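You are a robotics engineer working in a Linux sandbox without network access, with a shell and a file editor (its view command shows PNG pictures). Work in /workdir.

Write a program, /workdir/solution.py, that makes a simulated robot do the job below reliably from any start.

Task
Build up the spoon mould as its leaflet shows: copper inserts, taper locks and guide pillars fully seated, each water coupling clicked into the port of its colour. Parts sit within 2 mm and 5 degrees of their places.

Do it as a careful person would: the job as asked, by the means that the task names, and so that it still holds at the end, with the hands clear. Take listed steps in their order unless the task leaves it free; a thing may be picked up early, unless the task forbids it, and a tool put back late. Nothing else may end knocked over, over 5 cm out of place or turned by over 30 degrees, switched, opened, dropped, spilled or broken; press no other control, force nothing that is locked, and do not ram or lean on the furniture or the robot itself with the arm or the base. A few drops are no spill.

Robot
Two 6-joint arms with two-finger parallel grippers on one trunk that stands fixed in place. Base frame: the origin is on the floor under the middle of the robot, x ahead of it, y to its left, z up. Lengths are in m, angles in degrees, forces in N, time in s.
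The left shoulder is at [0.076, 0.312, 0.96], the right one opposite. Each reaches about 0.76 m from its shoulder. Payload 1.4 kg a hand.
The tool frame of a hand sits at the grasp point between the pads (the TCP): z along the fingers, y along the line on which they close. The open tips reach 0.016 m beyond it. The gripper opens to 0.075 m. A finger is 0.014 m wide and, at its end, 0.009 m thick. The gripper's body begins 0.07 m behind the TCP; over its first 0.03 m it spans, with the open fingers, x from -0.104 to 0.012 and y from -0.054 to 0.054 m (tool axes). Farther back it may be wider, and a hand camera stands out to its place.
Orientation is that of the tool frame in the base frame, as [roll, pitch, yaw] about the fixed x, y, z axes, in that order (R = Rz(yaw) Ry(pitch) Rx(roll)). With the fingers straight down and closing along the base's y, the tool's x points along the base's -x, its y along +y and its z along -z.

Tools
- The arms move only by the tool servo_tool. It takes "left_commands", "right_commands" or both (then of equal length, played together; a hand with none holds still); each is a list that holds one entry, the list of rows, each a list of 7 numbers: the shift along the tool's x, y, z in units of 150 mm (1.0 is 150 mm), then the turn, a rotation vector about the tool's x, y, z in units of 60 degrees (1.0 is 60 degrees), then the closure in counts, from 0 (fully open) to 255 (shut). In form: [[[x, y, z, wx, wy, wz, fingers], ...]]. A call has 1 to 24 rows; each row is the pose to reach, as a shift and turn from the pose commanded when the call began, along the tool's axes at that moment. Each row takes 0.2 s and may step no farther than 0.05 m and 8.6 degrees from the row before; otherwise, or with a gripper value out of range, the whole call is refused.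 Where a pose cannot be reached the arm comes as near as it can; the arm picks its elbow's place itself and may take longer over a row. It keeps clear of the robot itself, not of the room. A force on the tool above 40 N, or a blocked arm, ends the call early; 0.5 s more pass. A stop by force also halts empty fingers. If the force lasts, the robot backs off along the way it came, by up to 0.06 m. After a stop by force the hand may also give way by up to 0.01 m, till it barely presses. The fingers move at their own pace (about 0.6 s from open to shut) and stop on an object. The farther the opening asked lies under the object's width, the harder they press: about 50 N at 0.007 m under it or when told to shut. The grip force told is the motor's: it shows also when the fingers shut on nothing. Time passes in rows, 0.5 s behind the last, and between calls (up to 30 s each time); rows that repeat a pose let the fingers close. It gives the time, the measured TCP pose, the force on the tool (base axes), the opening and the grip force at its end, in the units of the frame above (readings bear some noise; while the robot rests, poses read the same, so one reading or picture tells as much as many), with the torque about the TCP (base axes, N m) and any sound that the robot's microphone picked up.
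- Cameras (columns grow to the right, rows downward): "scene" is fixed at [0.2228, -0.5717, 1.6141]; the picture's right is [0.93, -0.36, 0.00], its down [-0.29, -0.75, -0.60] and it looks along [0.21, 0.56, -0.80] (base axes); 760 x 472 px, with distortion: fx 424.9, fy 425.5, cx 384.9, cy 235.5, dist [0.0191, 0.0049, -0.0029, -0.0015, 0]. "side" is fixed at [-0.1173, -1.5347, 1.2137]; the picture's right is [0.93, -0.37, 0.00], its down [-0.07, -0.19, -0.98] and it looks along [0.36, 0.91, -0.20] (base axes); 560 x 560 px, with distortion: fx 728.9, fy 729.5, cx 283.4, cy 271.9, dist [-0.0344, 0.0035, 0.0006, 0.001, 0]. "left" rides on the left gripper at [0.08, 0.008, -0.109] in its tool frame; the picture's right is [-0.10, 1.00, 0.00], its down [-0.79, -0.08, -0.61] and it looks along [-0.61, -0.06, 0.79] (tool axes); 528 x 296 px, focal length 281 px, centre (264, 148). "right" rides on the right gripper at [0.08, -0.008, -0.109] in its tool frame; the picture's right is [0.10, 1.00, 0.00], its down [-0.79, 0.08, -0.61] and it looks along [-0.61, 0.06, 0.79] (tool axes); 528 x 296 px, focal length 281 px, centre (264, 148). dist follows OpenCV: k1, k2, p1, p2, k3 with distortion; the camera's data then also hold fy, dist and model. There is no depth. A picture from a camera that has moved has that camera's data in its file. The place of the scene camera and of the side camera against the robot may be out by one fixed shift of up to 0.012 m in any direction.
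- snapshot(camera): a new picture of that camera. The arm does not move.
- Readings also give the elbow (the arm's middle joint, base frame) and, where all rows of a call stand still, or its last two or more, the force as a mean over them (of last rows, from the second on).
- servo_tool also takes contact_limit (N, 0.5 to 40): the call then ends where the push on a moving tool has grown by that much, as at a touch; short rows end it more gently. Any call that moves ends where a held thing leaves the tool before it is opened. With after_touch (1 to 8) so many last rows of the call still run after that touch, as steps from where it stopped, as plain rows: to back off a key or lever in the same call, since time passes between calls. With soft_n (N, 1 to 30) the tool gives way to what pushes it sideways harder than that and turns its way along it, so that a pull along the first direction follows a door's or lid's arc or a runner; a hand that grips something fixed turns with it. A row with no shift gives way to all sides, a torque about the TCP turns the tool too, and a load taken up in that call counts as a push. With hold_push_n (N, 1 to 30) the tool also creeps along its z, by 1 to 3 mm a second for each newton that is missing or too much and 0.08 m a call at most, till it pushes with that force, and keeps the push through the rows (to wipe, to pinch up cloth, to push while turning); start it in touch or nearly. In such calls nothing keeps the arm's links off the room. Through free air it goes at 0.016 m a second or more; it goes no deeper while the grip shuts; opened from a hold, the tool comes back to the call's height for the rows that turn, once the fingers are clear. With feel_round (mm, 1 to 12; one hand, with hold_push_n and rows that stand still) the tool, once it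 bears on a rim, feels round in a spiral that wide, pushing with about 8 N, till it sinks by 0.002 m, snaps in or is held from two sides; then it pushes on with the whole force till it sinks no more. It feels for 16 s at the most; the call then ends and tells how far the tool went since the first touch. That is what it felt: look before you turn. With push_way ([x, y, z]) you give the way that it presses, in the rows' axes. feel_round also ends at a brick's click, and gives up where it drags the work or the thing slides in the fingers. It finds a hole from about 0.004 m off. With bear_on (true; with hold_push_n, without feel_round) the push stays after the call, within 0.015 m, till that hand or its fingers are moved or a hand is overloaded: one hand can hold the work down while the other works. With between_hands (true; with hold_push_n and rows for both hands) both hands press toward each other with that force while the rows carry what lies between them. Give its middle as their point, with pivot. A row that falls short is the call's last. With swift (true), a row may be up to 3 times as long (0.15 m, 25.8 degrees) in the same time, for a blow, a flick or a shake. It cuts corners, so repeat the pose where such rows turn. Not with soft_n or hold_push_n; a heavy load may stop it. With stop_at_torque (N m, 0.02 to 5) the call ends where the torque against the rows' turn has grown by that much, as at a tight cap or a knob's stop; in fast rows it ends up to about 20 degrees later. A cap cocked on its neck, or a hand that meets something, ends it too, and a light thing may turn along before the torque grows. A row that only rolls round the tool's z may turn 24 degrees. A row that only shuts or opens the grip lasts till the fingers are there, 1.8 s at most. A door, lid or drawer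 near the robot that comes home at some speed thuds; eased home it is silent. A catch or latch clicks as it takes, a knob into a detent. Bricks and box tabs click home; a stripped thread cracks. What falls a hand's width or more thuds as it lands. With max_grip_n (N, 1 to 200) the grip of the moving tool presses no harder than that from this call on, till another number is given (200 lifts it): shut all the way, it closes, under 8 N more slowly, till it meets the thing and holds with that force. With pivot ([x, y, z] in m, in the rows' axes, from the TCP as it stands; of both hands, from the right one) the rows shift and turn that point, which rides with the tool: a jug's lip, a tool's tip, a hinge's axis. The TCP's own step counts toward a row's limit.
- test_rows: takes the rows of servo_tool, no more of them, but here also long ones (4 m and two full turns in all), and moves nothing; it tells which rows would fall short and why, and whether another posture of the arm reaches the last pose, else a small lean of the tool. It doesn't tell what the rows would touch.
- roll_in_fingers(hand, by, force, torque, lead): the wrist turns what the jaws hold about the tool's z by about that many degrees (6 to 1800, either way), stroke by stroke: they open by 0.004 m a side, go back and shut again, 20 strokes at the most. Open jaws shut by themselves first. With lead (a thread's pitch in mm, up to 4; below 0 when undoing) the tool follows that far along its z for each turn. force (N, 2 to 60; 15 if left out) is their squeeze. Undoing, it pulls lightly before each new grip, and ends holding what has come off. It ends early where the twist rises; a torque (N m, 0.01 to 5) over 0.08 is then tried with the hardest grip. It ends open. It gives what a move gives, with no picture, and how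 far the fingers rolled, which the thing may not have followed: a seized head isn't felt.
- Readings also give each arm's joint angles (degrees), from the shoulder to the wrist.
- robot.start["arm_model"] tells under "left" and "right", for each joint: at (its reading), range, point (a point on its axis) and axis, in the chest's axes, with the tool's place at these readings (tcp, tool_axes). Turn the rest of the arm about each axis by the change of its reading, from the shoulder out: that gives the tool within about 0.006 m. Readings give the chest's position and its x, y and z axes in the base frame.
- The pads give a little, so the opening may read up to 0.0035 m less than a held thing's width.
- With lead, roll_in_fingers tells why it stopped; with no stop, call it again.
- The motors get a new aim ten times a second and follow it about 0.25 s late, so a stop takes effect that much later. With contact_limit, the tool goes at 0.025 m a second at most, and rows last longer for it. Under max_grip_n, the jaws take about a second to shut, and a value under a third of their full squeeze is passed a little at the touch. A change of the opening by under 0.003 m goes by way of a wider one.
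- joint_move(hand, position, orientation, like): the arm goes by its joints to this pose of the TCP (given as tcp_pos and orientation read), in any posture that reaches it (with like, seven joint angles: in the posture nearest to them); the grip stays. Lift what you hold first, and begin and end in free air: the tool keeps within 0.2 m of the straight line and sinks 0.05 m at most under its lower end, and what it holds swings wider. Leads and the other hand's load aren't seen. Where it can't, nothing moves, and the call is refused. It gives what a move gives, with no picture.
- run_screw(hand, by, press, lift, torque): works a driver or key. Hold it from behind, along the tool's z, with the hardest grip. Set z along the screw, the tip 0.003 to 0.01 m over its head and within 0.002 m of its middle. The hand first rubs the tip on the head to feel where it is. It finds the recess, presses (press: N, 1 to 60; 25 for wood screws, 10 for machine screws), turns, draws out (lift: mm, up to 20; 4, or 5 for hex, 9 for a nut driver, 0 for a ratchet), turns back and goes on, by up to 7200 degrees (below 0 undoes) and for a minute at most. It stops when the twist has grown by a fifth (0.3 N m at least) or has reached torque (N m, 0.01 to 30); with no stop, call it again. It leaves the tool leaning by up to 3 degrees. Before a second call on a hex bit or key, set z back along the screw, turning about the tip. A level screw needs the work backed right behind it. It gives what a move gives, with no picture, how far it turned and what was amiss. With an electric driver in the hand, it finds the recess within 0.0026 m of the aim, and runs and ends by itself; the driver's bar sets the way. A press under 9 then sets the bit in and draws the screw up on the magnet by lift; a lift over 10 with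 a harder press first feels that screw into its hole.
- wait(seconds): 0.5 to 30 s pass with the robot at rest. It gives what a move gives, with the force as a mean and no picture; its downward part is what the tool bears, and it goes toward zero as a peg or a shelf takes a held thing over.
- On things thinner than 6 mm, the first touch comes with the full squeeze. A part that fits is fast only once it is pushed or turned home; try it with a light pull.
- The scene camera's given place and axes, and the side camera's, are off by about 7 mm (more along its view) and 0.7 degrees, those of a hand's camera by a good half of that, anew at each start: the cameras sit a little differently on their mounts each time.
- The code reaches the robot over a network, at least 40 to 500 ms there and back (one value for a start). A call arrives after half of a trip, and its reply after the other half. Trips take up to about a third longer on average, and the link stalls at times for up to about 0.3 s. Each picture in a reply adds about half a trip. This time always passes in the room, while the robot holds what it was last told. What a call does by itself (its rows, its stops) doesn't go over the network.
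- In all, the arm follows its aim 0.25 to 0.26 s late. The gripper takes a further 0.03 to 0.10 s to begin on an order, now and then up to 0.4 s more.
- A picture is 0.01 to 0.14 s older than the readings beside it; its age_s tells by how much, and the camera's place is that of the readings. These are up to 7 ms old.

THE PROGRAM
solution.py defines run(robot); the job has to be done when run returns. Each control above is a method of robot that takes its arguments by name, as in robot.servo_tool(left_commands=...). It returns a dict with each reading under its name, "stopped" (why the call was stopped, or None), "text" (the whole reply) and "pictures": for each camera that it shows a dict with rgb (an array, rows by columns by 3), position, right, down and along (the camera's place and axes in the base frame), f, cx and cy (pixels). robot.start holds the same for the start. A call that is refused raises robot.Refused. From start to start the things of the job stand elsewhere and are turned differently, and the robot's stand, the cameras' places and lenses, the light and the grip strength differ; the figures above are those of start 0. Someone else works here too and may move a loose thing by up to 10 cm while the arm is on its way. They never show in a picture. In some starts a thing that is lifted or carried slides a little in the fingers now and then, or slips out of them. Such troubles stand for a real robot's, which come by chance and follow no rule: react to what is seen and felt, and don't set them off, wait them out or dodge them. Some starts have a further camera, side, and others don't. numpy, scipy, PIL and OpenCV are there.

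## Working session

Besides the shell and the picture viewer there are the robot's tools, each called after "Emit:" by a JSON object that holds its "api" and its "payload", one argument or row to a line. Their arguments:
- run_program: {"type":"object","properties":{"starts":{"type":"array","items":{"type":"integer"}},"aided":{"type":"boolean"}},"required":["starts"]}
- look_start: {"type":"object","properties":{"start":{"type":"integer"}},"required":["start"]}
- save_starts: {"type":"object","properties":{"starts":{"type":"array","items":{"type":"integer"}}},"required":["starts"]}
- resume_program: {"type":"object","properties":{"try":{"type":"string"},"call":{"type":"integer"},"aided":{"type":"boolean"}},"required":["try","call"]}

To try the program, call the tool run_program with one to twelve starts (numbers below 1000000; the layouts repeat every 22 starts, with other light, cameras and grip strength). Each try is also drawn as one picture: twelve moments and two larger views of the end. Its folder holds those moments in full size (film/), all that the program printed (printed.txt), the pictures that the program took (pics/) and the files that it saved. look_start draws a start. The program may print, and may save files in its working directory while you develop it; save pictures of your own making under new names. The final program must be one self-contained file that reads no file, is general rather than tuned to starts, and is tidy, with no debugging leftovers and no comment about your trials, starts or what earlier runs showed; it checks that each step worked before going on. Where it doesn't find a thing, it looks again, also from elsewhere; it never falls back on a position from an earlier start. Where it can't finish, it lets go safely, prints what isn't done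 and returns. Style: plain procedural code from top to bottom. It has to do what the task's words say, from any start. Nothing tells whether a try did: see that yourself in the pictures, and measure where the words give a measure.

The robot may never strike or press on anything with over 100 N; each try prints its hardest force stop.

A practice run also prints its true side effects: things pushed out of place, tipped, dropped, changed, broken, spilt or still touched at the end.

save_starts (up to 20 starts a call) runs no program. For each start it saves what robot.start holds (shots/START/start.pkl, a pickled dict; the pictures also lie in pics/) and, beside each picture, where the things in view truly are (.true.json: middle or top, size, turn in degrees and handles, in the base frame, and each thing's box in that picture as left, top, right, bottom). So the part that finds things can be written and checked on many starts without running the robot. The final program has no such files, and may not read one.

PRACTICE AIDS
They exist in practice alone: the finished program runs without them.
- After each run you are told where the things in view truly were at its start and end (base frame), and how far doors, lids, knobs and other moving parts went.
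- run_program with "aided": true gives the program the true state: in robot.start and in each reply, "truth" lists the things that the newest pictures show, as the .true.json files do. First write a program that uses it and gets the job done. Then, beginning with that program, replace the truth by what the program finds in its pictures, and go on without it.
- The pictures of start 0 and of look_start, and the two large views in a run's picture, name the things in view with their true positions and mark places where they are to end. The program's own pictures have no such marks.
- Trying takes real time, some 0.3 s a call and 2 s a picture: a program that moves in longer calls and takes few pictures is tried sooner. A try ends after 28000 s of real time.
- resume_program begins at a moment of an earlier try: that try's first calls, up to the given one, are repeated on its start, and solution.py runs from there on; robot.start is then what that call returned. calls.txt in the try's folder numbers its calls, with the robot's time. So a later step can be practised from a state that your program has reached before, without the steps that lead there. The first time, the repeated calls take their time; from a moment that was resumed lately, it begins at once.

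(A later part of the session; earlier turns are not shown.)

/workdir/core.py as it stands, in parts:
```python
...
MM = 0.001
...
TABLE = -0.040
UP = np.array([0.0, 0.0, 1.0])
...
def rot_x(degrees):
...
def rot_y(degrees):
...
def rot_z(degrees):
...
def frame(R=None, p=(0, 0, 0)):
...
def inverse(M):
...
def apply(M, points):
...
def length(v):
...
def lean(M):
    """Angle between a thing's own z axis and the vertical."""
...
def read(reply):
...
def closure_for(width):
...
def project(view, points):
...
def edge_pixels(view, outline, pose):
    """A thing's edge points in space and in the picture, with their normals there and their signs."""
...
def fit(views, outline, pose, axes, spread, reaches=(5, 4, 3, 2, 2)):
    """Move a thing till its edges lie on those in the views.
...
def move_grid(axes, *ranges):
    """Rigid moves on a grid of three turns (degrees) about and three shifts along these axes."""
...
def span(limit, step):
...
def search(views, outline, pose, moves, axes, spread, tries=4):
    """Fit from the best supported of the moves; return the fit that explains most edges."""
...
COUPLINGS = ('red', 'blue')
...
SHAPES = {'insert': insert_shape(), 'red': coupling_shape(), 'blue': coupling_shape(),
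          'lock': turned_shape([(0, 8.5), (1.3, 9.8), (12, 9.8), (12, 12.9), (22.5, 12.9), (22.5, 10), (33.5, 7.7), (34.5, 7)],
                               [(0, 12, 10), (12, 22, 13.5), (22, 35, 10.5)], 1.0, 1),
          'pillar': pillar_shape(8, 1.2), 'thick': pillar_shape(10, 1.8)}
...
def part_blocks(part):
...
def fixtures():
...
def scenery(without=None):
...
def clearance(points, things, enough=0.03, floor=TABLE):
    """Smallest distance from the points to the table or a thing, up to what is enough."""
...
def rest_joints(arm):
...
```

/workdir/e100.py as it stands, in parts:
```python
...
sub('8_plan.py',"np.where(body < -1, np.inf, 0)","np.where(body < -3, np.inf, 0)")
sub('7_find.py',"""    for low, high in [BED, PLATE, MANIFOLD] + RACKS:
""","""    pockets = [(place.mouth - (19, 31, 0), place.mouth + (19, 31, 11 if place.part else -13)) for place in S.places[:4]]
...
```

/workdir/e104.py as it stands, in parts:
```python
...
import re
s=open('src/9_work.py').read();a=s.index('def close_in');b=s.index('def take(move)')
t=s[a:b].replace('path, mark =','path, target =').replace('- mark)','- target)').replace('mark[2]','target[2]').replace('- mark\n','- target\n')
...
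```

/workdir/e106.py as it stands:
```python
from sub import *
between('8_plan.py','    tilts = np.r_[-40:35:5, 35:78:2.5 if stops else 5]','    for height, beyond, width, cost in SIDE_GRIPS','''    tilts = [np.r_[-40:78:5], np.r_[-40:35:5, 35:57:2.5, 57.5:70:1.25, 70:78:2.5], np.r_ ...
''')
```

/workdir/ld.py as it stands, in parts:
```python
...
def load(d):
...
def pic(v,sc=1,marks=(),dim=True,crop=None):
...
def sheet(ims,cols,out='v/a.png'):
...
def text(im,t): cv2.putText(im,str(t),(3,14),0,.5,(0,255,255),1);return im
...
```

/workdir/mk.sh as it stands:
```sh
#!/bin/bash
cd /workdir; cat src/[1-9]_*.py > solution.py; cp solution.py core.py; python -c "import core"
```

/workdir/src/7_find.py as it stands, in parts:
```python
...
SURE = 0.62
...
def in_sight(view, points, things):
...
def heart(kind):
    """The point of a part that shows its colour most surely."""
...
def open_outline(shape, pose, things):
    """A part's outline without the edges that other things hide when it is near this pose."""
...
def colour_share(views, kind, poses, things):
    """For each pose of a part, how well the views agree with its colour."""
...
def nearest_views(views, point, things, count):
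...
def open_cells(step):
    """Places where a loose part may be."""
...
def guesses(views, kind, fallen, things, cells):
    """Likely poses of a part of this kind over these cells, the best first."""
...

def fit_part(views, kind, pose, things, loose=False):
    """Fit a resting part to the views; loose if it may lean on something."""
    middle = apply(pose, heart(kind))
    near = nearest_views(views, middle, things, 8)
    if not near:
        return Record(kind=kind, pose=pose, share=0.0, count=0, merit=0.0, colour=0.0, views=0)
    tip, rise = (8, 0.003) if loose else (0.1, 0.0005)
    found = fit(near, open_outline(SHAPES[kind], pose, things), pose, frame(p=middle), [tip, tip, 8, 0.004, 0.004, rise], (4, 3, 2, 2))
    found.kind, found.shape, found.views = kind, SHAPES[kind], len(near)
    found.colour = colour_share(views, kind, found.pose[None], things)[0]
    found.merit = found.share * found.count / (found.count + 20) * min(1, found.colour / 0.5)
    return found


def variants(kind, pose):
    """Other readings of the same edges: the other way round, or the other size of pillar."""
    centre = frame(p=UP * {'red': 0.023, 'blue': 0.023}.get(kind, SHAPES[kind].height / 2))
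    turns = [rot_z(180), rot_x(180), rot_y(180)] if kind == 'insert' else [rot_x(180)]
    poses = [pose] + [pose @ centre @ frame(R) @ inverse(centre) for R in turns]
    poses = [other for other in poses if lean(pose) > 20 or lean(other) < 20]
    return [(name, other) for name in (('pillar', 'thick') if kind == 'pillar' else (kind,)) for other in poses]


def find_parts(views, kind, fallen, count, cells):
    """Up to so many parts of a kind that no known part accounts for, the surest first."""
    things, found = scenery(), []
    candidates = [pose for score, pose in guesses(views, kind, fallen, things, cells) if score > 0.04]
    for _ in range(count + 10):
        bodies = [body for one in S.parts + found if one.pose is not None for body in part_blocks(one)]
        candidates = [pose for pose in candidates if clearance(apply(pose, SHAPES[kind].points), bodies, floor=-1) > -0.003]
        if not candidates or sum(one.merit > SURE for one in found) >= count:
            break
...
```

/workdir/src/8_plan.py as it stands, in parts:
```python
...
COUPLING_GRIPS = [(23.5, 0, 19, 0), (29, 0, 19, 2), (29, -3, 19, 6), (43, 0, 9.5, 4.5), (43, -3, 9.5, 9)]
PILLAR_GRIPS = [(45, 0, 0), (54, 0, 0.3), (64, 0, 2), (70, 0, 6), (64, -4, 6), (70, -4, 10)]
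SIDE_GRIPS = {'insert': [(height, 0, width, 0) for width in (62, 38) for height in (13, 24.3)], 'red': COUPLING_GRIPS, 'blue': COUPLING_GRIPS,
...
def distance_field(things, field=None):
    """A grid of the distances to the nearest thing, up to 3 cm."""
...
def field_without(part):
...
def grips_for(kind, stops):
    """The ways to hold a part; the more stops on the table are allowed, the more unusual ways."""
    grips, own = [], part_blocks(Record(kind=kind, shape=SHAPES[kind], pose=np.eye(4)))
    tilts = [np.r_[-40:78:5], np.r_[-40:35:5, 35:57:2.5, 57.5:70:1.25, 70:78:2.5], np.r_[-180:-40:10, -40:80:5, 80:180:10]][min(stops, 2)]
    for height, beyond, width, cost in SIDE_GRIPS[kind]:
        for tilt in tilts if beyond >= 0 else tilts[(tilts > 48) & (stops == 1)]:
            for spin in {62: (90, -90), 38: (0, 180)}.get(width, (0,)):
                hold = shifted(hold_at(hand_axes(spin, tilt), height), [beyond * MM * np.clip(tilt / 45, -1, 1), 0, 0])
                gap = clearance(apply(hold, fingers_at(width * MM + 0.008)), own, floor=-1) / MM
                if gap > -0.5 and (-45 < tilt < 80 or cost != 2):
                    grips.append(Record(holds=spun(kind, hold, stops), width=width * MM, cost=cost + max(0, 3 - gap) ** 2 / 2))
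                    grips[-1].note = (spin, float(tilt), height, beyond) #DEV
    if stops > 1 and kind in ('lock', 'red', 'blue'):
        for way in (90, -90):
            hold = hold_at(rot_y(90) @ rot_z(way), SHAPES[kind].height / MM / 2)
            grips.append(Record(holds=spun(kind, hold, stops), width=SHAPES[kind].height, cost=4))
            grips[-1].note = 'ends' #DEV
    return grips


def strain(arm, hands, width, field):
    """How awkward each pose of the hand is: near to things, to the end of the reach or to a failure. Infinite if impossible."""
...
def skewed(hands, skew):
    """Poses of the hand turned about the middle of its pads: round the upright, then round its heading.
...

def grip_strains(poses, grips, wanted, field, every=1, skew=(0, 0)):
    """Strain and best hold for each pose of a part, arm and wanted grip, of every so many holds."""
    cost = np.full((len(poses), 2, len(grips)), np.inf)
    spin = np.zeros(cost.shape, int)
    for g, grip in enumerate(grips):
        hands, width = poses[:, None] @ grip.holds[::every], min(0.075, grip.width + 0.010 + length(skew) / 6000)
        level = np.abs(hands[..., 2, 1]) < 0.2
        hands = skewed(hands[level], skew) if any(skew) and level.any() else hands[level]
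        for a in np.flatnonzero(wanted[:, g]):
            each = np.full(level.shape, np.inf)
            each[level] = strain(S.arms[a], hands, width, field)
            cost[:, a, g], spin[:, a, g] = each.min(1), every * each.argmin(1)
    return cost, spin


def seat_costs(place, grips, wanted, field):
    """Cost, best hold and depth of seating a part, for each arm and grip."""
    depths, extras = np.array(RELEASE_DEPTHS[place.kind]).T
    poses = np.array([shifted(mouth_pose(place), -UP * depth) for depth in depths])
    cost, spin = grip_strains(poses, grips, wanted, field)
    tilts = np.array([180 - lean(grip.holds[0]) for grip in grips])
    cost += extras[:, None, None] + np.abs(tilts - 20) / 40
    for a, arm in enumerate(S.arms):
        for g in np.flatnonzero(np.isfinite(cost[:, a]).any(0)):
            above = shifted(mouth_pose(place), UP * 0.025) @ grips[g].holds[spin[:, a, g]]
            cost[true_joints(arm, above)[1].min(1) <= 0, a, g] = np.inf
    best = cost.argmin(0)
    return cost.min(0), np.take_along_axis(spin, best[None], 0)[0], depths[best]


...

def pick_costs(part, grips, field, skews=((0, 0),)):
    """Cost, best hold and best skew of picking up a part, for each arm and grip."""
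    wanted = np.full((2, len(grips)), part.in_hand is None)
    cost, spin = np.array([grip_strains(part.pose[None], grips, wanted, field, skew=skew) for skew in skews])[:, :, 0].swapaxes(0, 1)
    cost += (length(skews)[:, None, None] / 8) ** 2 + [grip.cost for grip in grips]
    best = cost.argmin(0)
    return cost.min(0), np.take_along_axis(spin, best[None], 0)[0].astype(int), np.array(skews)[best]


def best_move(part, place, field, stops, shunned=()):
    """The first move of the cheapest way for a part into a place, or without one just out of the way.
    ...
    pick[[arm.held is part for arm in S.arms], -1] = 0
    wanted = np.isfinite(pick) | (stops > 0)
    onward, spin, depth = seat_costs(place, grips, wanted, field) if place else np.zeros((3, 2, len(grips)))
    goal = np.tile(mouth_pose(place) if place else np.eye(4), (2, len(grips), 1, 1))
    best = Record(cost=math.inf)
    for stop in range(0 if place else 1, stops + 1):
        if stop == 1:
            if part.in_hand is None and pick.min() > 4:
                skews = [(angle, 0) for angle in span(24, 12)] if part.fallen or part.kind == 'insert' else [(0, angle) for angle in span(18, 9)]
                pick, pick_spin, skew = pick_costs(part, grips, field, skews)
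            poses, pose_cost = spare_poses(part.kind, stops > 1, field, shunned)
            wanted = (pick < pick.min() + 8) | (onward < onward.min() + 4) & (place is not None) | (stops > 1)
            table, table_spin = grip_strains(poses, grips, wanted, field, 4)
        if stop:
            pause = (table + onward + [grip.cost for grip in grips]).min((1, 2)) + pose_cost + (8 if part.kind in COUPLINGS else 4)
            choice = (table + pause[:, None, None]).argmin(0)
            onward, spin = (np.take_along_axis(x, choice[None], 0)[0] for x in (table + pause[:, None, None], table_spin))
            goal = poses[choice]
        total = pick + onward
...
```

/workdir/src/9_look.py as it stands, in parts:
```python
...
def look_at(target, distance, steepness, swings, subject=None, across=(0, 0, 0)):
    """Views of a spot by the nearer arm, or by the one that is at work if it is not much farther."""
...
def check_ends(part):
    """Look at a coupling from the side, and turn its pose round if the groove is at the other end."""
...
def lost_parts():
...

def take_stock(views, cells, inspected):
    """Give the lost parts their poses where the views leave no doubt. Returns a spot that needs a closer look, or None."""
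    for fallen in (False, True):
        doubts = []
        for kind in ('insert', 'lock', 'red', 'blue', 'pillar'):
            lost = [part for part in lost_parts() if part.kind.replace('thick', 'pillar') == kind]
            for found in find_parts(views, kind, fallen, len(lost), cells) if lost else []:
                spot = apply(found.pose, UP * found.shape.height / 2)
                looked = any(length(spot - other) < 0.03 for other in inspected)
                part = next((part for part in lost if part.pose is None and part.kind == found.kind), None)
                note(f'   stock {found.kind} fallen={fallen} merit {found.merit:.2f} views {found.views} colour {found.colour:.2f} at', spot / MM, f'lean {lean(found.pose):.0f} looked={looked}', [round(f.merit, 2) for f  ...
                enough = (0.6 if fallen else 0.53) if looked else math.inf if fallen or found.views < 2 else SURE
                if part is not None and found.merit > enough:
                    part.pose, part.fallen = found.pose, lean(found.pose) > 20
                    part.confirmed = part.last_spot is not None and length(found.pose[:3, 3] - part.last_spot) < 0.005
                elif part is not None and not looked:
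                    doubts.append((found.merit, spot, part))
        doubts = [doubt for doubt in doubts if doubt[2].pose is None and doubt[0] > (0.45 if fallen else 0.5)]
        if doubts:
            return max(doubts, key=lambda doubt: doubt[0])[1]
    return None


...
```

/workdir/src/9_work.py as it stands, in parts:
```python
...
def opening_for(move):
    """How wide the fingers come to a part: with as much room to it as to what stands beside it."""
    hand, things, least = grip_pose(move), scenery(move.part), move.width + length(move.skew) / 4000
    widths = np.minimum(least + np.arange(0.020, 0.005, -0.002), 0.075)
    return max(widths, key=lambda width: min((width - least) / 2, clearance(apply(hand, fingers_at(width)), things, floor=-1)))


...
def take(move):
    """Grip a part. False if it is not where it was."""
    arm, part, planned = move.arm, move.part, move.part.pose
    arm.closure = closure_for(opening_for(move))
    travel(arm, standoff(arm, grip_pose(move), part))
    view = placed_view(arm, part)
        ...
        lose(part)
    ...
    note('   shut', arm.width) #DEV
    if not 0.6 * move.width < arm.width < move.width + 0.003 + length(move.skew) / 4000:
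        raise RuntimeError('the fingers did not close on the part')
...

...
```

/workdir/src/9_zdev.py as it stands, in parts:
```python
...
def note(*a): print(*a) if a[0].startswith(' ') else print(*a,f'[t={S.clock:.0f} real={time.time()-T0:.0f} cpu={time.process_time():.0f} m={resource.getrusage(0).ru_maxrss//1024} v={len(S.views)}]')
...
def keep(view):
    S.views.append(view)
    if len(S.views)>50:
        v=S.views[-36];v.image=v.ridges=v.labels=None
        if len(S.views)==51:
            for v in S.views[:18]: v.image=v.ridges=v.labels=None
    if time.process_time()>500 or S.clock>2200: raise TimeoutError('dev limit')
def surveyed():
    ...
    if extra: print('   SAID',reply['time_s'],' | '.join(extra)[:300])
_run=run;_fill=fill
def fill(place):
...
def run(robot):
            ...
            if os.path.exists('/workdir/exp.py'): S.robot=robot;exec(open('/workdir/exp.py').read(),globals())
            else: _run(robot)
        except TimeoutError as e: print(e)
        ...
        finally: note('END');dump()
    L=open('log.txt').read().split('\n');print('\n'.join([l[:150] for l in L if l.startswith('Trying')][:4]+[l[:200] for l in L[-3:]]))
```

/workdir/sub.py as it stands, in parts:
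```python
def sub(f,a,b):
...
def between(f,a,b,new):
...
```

View /workdir/v/a.png

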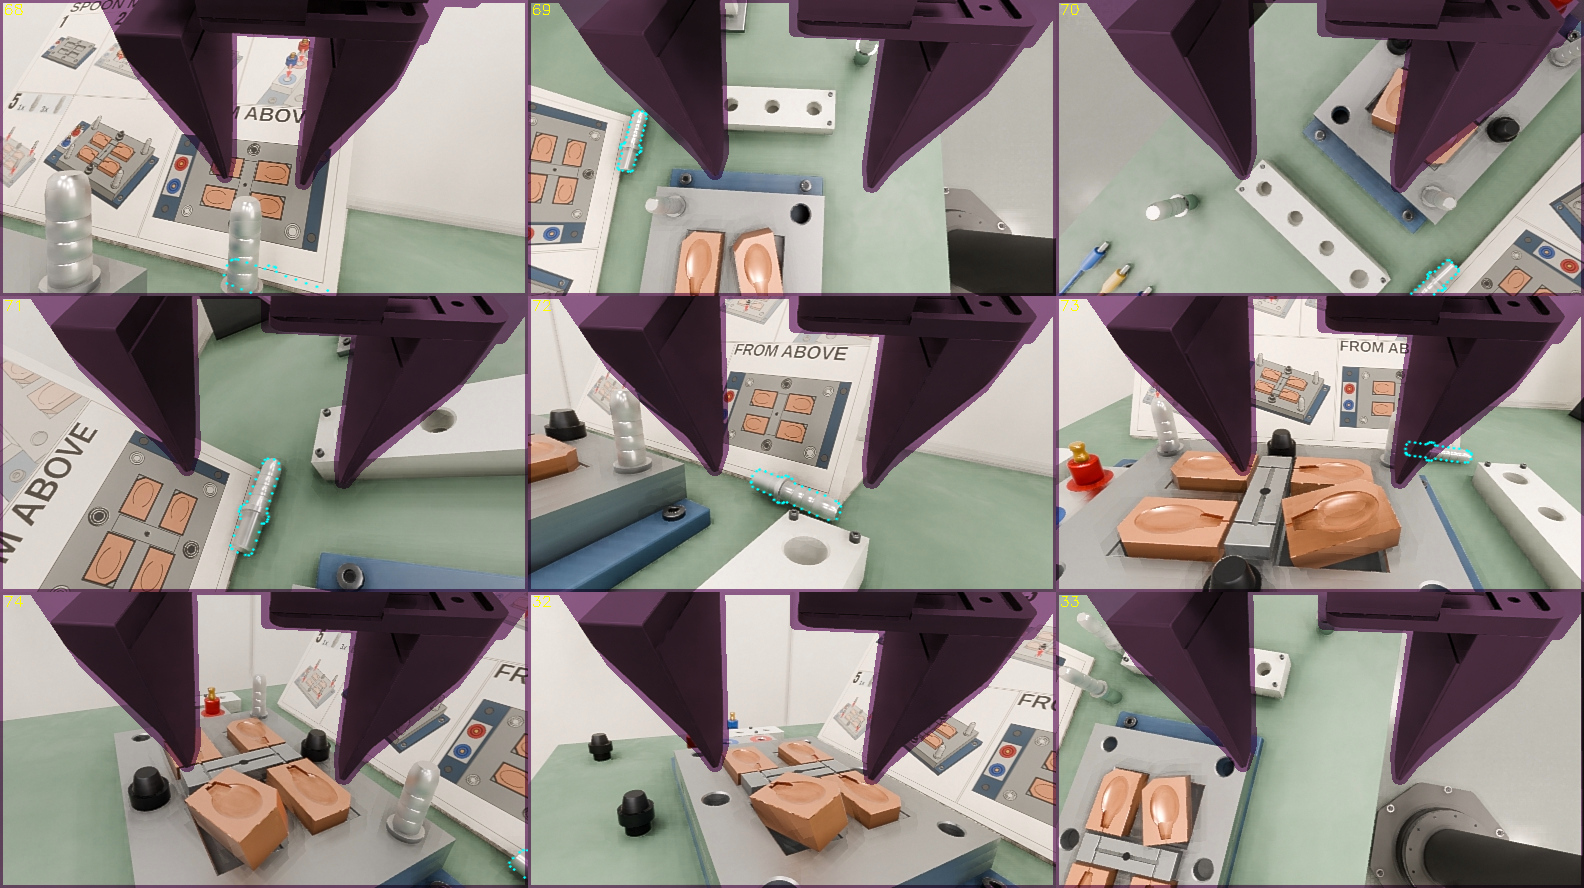

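```bash
cd /workdir; cp -r src bak/src_run036; cat > e107.py <<'EOF'
from sub import *
between('7_find.py','def fit_part(','def variants(','''def fit_part(views, kind, pose, things, loose=False):
    """Fit a resting part to the views; loose if it may lean on something."""
    middle = apply(pose, heart(kind))
    near = nearest_views(views, middle, things, 8)
    if not near:
        return Record(kind=kind, shape=SHAPES[kind], pose=pose, share=0.0, count=0, merit=0.0, colour=0.0, views=0, spot=middle)
    tip, rise = (8, 0.003) if loose else (0.1, 0.0005)
    found = fit(near, open_outline(SHAPES[kind], pose, things), pose, frame(p=middle), [tip, tip, 8, 0.004, 0.004, rise], (4, 3, 2, 2))
    found.kind, found.shape, found.views = kind, SHAPES[kind], len(near)
    found.spot = apply(found.pose, UP * found.shape.height / 2)
    found.colour = colour_share(views, kind, found.pose[None], things)[0]
    found.merit = found.share * found.count / (found.count + 20) * min(1, found.colour / 0.5)
    return found


def best_of(finds):
    return max(finds, key=lambda found: found.merit)


def fit_leaning(views, found, things):
    """A better fit of a part, if there is one among the ways in which it may be propped up."""
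    axes, near = frame(p=found.spot), nearest_views(views, found.spot, things, 5)
    if not near:
        return found
    moves = move_grid(axes, span(24, 12), span(24, 12), span(12, 12), span(0.006, 0.003), span(0.006, 0.003), np.arange(-0.009, 0.016, 0.003))
    pose = search(near, open_outline(found.shape, found.pose, things), found.pose, moves, axes, [8, 8, 8, 0.004, 0.004, 0.004], 5).pose
    other = fit_part(views, found.kind, pose, things, True)
    return other if other.merit > found.merit + 0.04 else found


''')
s=open('src/7_find.py').read();a=s.index('def variants(')
open('src/7_find.py','w').write(s[:a]+'''def best_variant(views, kinds, pose, things, loose):
    """The best reading of the same edges: either way round, and as any of these kinds."""
    centre = frame(p=UP * SHAPES[kinds[0]].height / 2)
    turns = [rot_z(180), rot_x(180), rot_y(180)] if kinds[0] == 'insert' else [rot_x(180)]
    poses = [pose] + [pose @ centre @ frame(R) @ inverse(centre) for R in turns]
    fits = [fit_part(views, kind, other, things, loose) for kind in kinds for other in poses if loose or lean(other) < 20]
    for found in fits: found.fits = sorted(round(one.merit, 2) for one in fits)[::-1] #DEV
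    return best_of(fits)


def find_parts(views, kinds, fallen, count, cells):
    """Up to so many parts of these like kinds that no known part accounts for, the surest first."""
    things, found, kind = scenery(), [], kinds[0]
    candidates = [pose for score, pose in guesses(views, kind, fallen, things, cells) if score > 0.04]
    for number in range(count + 10):
        bodies = [body for one in S.parts + found if one.pose is not None for body in part_blocks(one)]
        candidates = [pose for pose in candidates if clearance(apply(pose, SHAPES[kind].points), bodies, floor=-1) > -0.003]
        if not candidates or sum(one.merit > SURE for one in found) >= count:
            break
        close = [length(apply(pose, heart(kind)) - apply(candidates[0], heart(kind))) < 0.012 for pose in candidates]
        rivals = [pose for pose, near in zip(candidates, close) if near][:4]
        candidates = [pose for pose, near in zip(candidates, close) if not near]
        rough = best_of(fit_part(views, kind, pose, things, fallen) for pose in rivals)
        rough = fit_leaning(views, rough, things) if fallen and number < 4 and rough.merit < 0.75 else rough
        if rough.merit > 0.3:
            best = best_variant(views, kinds, rough.pose, things, fallen)
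            found += [best] if best.merit > 0.4 else []
    return sorted(found, key=lambda one: -one.merit)
''')
s=open('src/9_look.py').read();a=s.index('def take_stock(')
open('src/9_look.py','w').write(s[:a]+'''def lost_like(kind):
    """The lost parts that look like this kind, and their kinds."""
    parts = [part for part in lost_parts() if part.kind.replace('thick', 'pillar') == kind.replace('thick', 'pillar')]
    return parts, sorted({part.kind for part in parts})


def claim(found):
    """Give a find's pose to a lost part of its kind, unless a known part is there."""
    part = next((part for part in lost_parts() if part.kind == found.kind), None)
    if part is not None and clearance(found.spot[None], bodies(), floor=-1) > 0:
        part.pose, part.fallen, part.searches = found.pose, lean(found.pose) > 12, 0
        part.confirmed = part.last_spot is not None and length(found.pose[:3, 3] - part.last_spot) < 0.005
        note(f'   claim {found.kind} merit {found.merit:.2f} at', found.spot / MM, f'lean {lean(found.pose):.0f}', found.fits) #DEV
        if part.fallen and part.kind in COUPLINGS:
            check_ends(part)


def take_stock(views, cells):
    """Give the lost parts their poses where the views leave no doubt. Returns the doubtful finds, the best first."""
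    doubts = []
    for fallen in (False, True):
        for kind in ('insert', 'lock', 'red', 'blue', 'pillar'):
            parts, kinds = lost_like(kind)
            for found in find_parts(views, kinds, fallen, len(parts), cells) if parts else []:
                note(f'   stock {found.kind} fallen={fallen} merit {found.merit:.2f} views {found.views} colour {found.colour:.2f} at', found.spot / MM, f'lean {lean(found.pose):.0f}', found.fits) #DEV
                if not fallen and found.views > 1 and found.merit > (SURE if parts[0].last_spot is None else 0.75):
                    claim(found)
                elif found.merit > 0.43:
                    doubts.append(found)
    return sorted(doubts, key=lambda found: -found.merit)


def examine(views, doubt, cells):
    """The best reading of a doubtful find in these views; standing is likelier than lying."""
    things, kinds = scenery(), lost_like(doubt.kind)[1] or [doubt.kind]
    cells = cells[length((cells - doubt.spot)[:, :2]) < doubt.shape.height / 2 + 0.01]
    again = fit_leaning(views, fit_part(views, doubt.kind, doubt.pose, things, True), things)
    fallen = [best_variant(views, kinds, again.pose, things, True)] + find_parts(views, kinds, True, 1, cells)
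    standing = find_parts(views, kinds, False, 1, cells)
    for found in standing:
        found.merit += 0.07
    found = best_of(standing + fallen)
    note(f'   examine {found.kind} merit {found.merit:.2f} views {found.views} colour {found.colour:.2f} at', found.spot / MM, f'lean {lean(found.pose):.0f}', found.fits) #DEV
    return found


def search_table(views):
    """Look until no part is lost, beginning round the spot where one was last, and asking less of a find as it goes on."""
    examined, visited, spots, cells = [], [], open_cells(0.04), open_cells(0.003)
    for turn_number in range(8):
        around = lost_parts()[0].last_spot
        near = cells[:, 2] == TABLE if around is None else length(cells[:, :2] - around[:2]) < 0.125 + 0.08 * turn_number
        looks = 0
        for doubt in take_stock(views, cells[near]) if views else []:
            known = any(length(doubt.spot - found.spot) < 0.015 and doubt.merit < found.merit + 0.1 for found in examined)
            if looks < 2 + len(lost_parts()) // 2 and lost_like(doubt.kind)[0] and not known:
                views, looks = views + look_at(doubt.spot, 0.2, 50, (-30, 30)), looks + 1
                examined.append(examine(views, doubt, cells))
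                if examined[-1].merit > 0.63:
                    claim(examined[-1])
        for found in sorted(examined, key=lambda found: -found.merit):
            if found.merit > 0.63 - 0.025 * turn_number:
                claim(found)
        if not lost_parts():
            return
        seen = sum(in_sight(view, spots + UP * 0.012, scenery()) * 1.0 for view in views) + np.zeros(len(spots))
        seen += sum(3 * (length(spots - spot) < 0.08) for spot in visited) + (0 if around is None else length(spots - around) / 0.06)
        visited.append(spots[seen.argmin()])
        views = views[-26:] + look_at(visited[-1], 0.34, 65, (-20, 20))
    for part in lost_parts():
        part.searches += 1
''')
# grips for fallen parts
sub('8_plan.py',"PILLAR_GRIPS = [(45, 0, 0), (54, 0, 0.3), (64, 0, 2), (70, 0, 6), (64, -4, 6), (70, -4, 10)]","PILLAR_GRIPS = [(9, 0, 5), (45, 0, 0), (54, 0, 0.3), (64, 0, 2), (70, 0, 6), (64, -4, 6), (70, -4, 10)]")
sub('8_plan.py',"if gap > -0.5 and (-45 < tilt < 80 or cost != 2):","if gap > -0.5 and (-45 < tilt < 80 or cost != 2) and (height > 10 or stops > 1):")
between('8_plan.py','def grip_strains(','def seat_costs(','''def skewed_width(width, skew):
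    """How wide the fingers have to be to pass a part that lies askew between them."""
    slant = math.tan(math.radians(length(skew)))
    return width + slant * (0.008 + 0.010 * slant)


def grip_strains(poses, grips, wanted, field, every=1, skew=(0, 0), cant=0.2):
    """Strain and best hold for each pose of a part, arm and wanted grip, of every so many holds that are level enough."""
    cost = np.full((len(poses), 2, len(grips)), np.inf)
    spin = np.zeros(cost.shape, int)
    for g, grip in enumerate(grips):
        hands, width = poses[:, None] @ grip.holds[::every], min(0.075, skewed_width(grip.width, skew) + 0.009)
        level = np.abs(hands[..., 2, 1]) < cant
        if not level.any() or length(skew) > 25 and grip.width > 0.03:
            continue
        hands = skewed(hands[level], skew) if any(skew) else hands[level]
        for a in np.flatnonzero(wanted[:, g]):
            each = np.full(level.shape, np.inf)
            each[level] = strain(S.arms[a], hands, width, field)
            cost[:, a, g], spin[:, a, g] = each.min(1), every * each.argmin(1)
    return cost, spin


''')
sub('8_plan.py',"""    wanted = np.full((2, len(grips)), part.in_hand is None)
    cost, spin = np.array([grip_strains(part.pose[None], grips, wanted, field, skew=skew) for skew in skews])""","""    wanted, cant = np.full((2, len(grips)), part.in_hand is None), 0.55 if part.kind == 'insert' else 0.3
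    cost, spin = np.array([grip_strains(part.pose[None], grips, wanted, field, 1, skew, cant) for skew in skews])""")
sub('8_plan.py',"""                skews = [(angle, 0) for angle in span(24, 12)] if part.fallen or part.kind == 'insert' else [(0, angle) for angle in span(18, 9)]
                pick, pick_spin, skew = pick_costs(part, grips, field, skews)
""","""                pick, pick_spin, skew = pick_costs(part, grips, field, skews_for(part))
""")
sub('8_plan.py','def pick_costs(','''def skews_for(part):
    """The angles by which the hand may be off the way that a part lies or stands."""
    if part.kind == 'insert':
        return [(angle, 0) for angle in span(24, 12)]
    return [(angle, 0) for angle in span(60, 12)] if lean(part.pose) > 45 else [(0, angle) for angle in span(18, 9)]


def pick_costs(''')
sub('9_work.py',"scenery(move.part), move.width + length(move.skew) / 4000","scenery(move.part), skewed_width(move.width, move.skew)")
sub('9_work.py',"< move.width + 0.003 + length(move.skew) / 4000:","< move.width + 0.003 + min(length(move.skew), 24) / 4000:")
s=open('src/9_zdev.py').read()
s=s.replace("_run=run;_fill=fill","""class Dropper:
    def __init__(s,robot,p):
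        s.r=robot;s.p=p;s.left=None;s.part=None;s.count={};s.rng=np.random.default_rng(int(os.getcwd().split('start')[-1].split('_')[0]))
    def __getattr__(s,k): return getattr(s.r,k)
    def servo_tool(s,**kw):
        (key,(rows,)),=kw.items();arm=S.arms[key[0]=='r']
        if arm.held is not s.part and arm.held is not None:
            s.part=arm.held;n=s.count.get(id(s.part),0);s.count[id(s.part)]=n+1
            s.left=(int(s.rng.integers(4,12)) if s.rng.random()<.55 else int(s.rng.integers(12,36))) if s.rng.random()<s.p.get(s.part.kind,0)*(1 if n==0 else .2) else None
        if arm.held is None: s.part=None
        if arm.held is not None and s.left is not None:
            if s.left>=len(rows): s.left-=len(rows)
            else:
                k=s.left;s.left=None;rows=(rows+rows[-1:]*4)[:k+4][:24]
                for i in range(k,len(rows)-1): rows[i]=rows[i][:6]+[closure_for(min(.075,arm.width+.009))]
                rep=s.r.servo_tool(**{key:[rows]});rep=s.r.servo_tool(**{key:[[[0]*6+[255]]]});rep['stopped']='DROP '+arm.held.kind
                return rep
        return s.r.servo_tool(**kw)
_run=run;_fill=fill""")
s=s.replace("            else: _run(robot)","            else: _run(Dropper(robot,eval(open('/workdir/drops').read())) if os.path.exists('/workdir/drops') else robot)")
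s=s.replace("if time.process_time()>500 or S.clock>2200","if time.process_time()>1100 or S.clock>3400")
s=s.replace("""    if len(S.views)>50:
        v=S.views[-36];v.image=v.ridges=v.labels=None
        if len(S.views)==51:
            for v in S.views[:18]: v.image=v.ridges=v.labels=None""","""    if len(S.views)>50:
        for v in S.views[:-44]: v.image=v.ridges=v.labels=None""")
s=s.replace("[l[:150] for l in L if l.startswith('Trying')][:4]","[' / '.join(l.split(': ')[-1][:22] for l in L if l.startswith('Trying'))[:300]]")
open('src/9_zdev.py','w').write(s)
EOF
python e107.py; ./mk.sh; python chk.py; cat t33.py | head -30
cat > t77.py <<'EOF'
from ld import *
S=load('036:197');S.field=distance_field(fixtures())
for a in S.arms: a.fix=np.eye(4);a.q=rest_joints(a)
V=S.views
p=[p for p in S.parts if p.kind=='pillar' and not p.seated][0]
t=time.process_time();m=best_move(p,S.places[10],field_without(p),3);print(m.cost,getattr(m,'note',0),time.process_time()-t)
ins=[p for p in S.parts if p.kind=='insert' and not p.seated][0];ins.pose=None
cells=open_cells(.003);near=cells[length(cells[:,:2]-[-.03,-.05])<.125]
keep_=[(o,o.pose) for o in S.parts if o.kind!='insert']
for o,_ in keep_: o.pose=frame(p=[1,1,0])
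t=time.process_time();d=take_stock(V[31:35],near);print(time.process_time()-t)
f=examine(V[31:39],d[0],cells);print(time.process_time()-t);claim(f)
m=best_move(ins,S.places[3],field_without(ins),3);print(m.cost,getattr(m,'note',0),time.process_time()-t)
for o,P in keep_: o.pose=P
p.pose=None;near=cells[length(cells[:,:2]-[.085,-.1])<.2]
t=time.process_time();d=take_stock(V[69:71],near);print(time.process_time()-t)
f=examine(V[69:73],d[0],cells);print(time.process_time()-t)
EOF
python t77.py
```

```text
unused local eye finger_outline
unused local k true_parts
undefined Dropper 2261
unused local None run
unused {'servo_tool', '__getattr__', 'restore', 'sys', 'true_parts', '__init__'}
from ld import *
import io,contextlib
for n in eval(sys.argv[1]):
    views=resurvey(SURV[n]);core.dump(f'v/surv{n}.pkl');t=time.process_time()
    cells=open_cells(.003);o=io.StringIO()
    with contextlib.redirect_stdout(o): doubt=take_stock(views,cells[cells[:,2]==TABLE],[])
    T=true_parts(n);out=[]
    for l in o.getvalue().split('\n'):
        if l:
            w=l.split();spot=np.array(l.split('[')[1].split(']')[0].split(),float)/1000
            e=min([length((p.pose[:2,3]-spot[:2])) for p in T if p.kind==w[1]])
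            out.append(f"{w[1][:3]}{'F'*(w[2]!='fallen=False')} {w[4]}/{w[6]}"+(f' ERR{e*1000:.0f}' if e>.003 else ''))
    print('   ',', '.join(out),'lost',[p.kind for p in lost_parts()],f'{time.process_time()-t:.0f}s')
59.478898291669864 (1, (0, -40.0, 64, 0), [-48, 0], 55.5, 4.0) 9.639811508000001
   stock insert fallen=False merit 0.42 views 3 colour 0.61 at [-19.74  31.81  22.33] lean 0 [0.42, 0.39]
   stock insert fallen=False merit 0.41 views 4 colour 0.67 at [ 14.94 -47.7   22.29] lean 0 [0.41, 0.39]
   stock insert fallen=True merit 0.87 views 4 colour 0.85 at [-25.89 -50.83  10.8 ] lean 20 [0.87, 0.77, 0.71, 0.63]
37.418032185
   examine insert merit 0.89 views 7 colour 0.87 at [-25.92 -50.87  10.85] lean 20 [0.89, 0.78, 0.74, 0.64]
68.487692705
   claim insert merit 0.89 at [-25.92 -50.87  10.85] lean 20 [0.89, 0.78, 0.74, 0.64]
3.953136072086286 (0, (180, 40.0, 24.3, 0), [0, 0], 3.4, 0.5) 69.653111257
   stock pillar fallen=True merit 0.69 views 1 colour 0.73 at [ 149.24 -179.68  -36.14] lean 91 [0.69, 0.68]
11.260729092999995
   examine pillar merit 0.62 views 3 colour 0.78 at [ 147.61 -179.83  -34.72] lean 92 [0.62, 0.61]
17.965079246000002
```

```bash
cd /workdir; cat > t78.py <<'EOF'
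from ld import *
ims=[]
for run,vs,P in (('036:197',(69,71,72),frame(rot_z(-92)@rot_y(94.5),[.1463,-.140,-.0268])),('036:195',(53,55,56),None)):
    S=load(run)
    if P is None:
        V=S.views[53:57];cells=open_cells(.003)
        for o in S.parts:
            if o.kind in('pillar','thick'): o.pose=None
        P=find_parts(V,['pillar'],True,1,cells[length(cells[:,:2]-[-.14,-.24])<.05])[0].pose
    sh=SHAPES['pillar']
    for i in vs:
        v=S.views[i];c=project(v,apply(P,UP*.038)[None])[0];px=edge_pixels(v,sh.outline,P)[1]
        ims.append(text(pic(v,3,[(px[::2],(0,0,255))],dim=False,crop=(c,500,400)),i))
sheet(ims,3)
EOF
python t78.py
```

```text
(no output)
```

View /workdir/v/a.png

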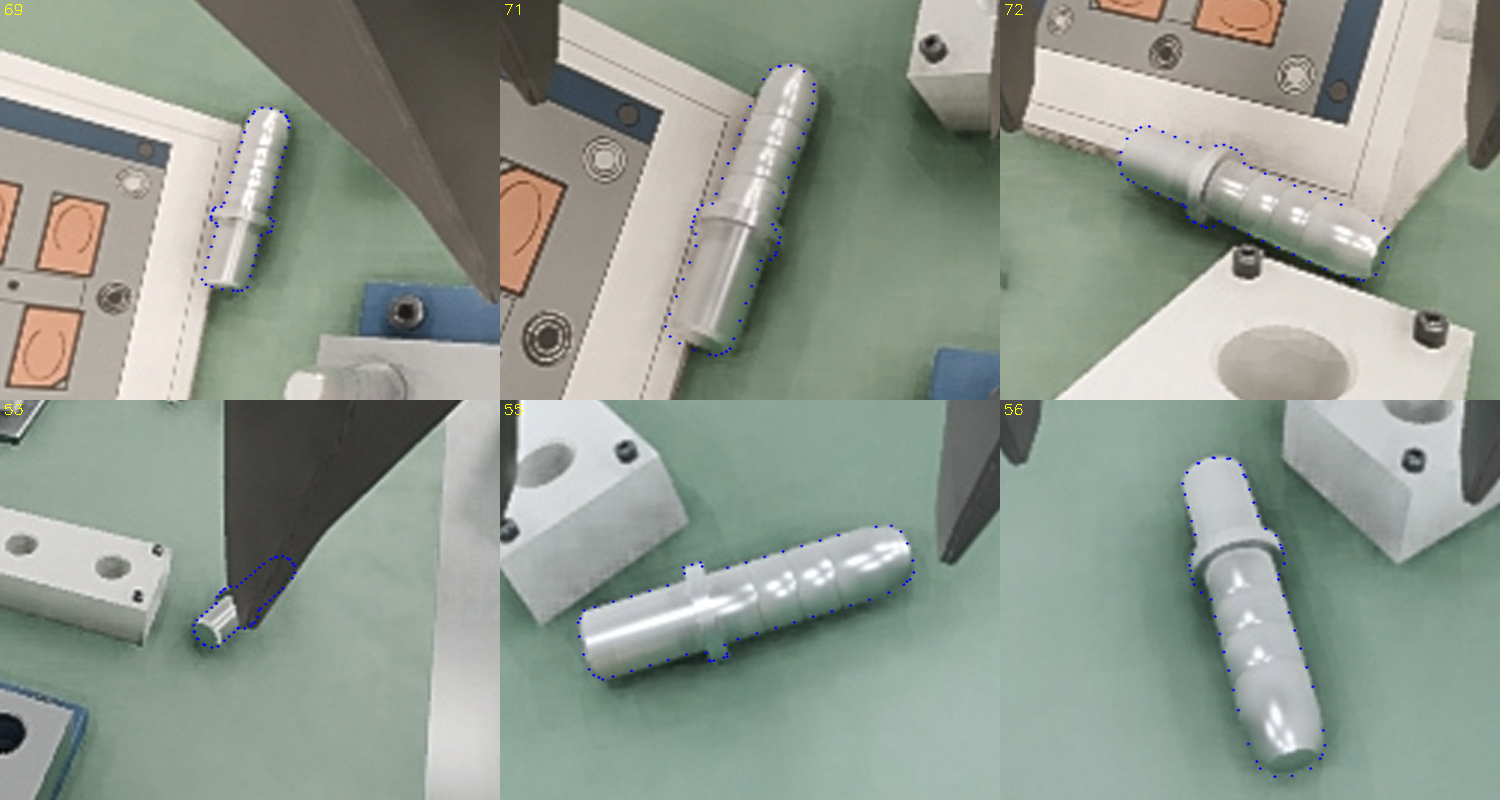

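```bash
cd /workdir && ls && wc -l src/*.py && cat mk.sh && ls drops exp.py survey_only 2>&1
```

```text
__pycache__
bak
base.py
chk.py
core.py
cr.py
dev.py
e100.py
e101.py
e102.py
e103.py
e104.py
e105.py
e106.py
e107.py
ld.py
lg.sh
lst.py
mk.sh
mo.py
moulds.pkl
old
partfits.pkl
pics
runs
shots
solution.py
src
start0
sub.py
t10.py
t11.py
t12.py
t13.py
t14.py
t15.py
t20.py
t21.py
t22.py
t23.py
t24.py
t25.py
t26.py
t27.py
t28.py
t29.py
t30.py
t31.py
t32.py
t33.py
t4.py
t40.py
t41.py
t42.py
t43.py
t44.py
t45.py
t46.py
t47.py
t48.py
t5.py
t50.py
t51.py
t52.py
t53.py
t54.py
t55.py
t56.py
t57.py
t58.py
t59.py
t6.py
t60.py
t61.py
t62.py
t63.py
t64.py
t65.py
t66.py
t67.py
t68.py
t69.py
t7.py
t70.py
t71.py
t72.py
t73.py
t74.py
t75.py
t76.py
t77.py
t78.py
t8.py
t9.py
v
   213 src/1_core.py
   179 src/2_move.py
   201 src/3_see.py
   150 src/4_mould.py
    80 src/5_parts.py
   193 src/6_room.py
   210 src/7_find.py
   254 src/8_plan.py
   227 src/9_look.py
   484 src/9_work.py
    79 src/9_zdev.py
  2270 total
#!/bin/bash
cd /workdir; cat src/[1-9]_*.py > solution.py; cp solution.py core.py; python -c "import core"
ls: cannot access 'drops': No such file or directory
ls: cannot access 'exp.py': No such file or directory
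ls: cannot access 'survey_only': No such file or directory
```

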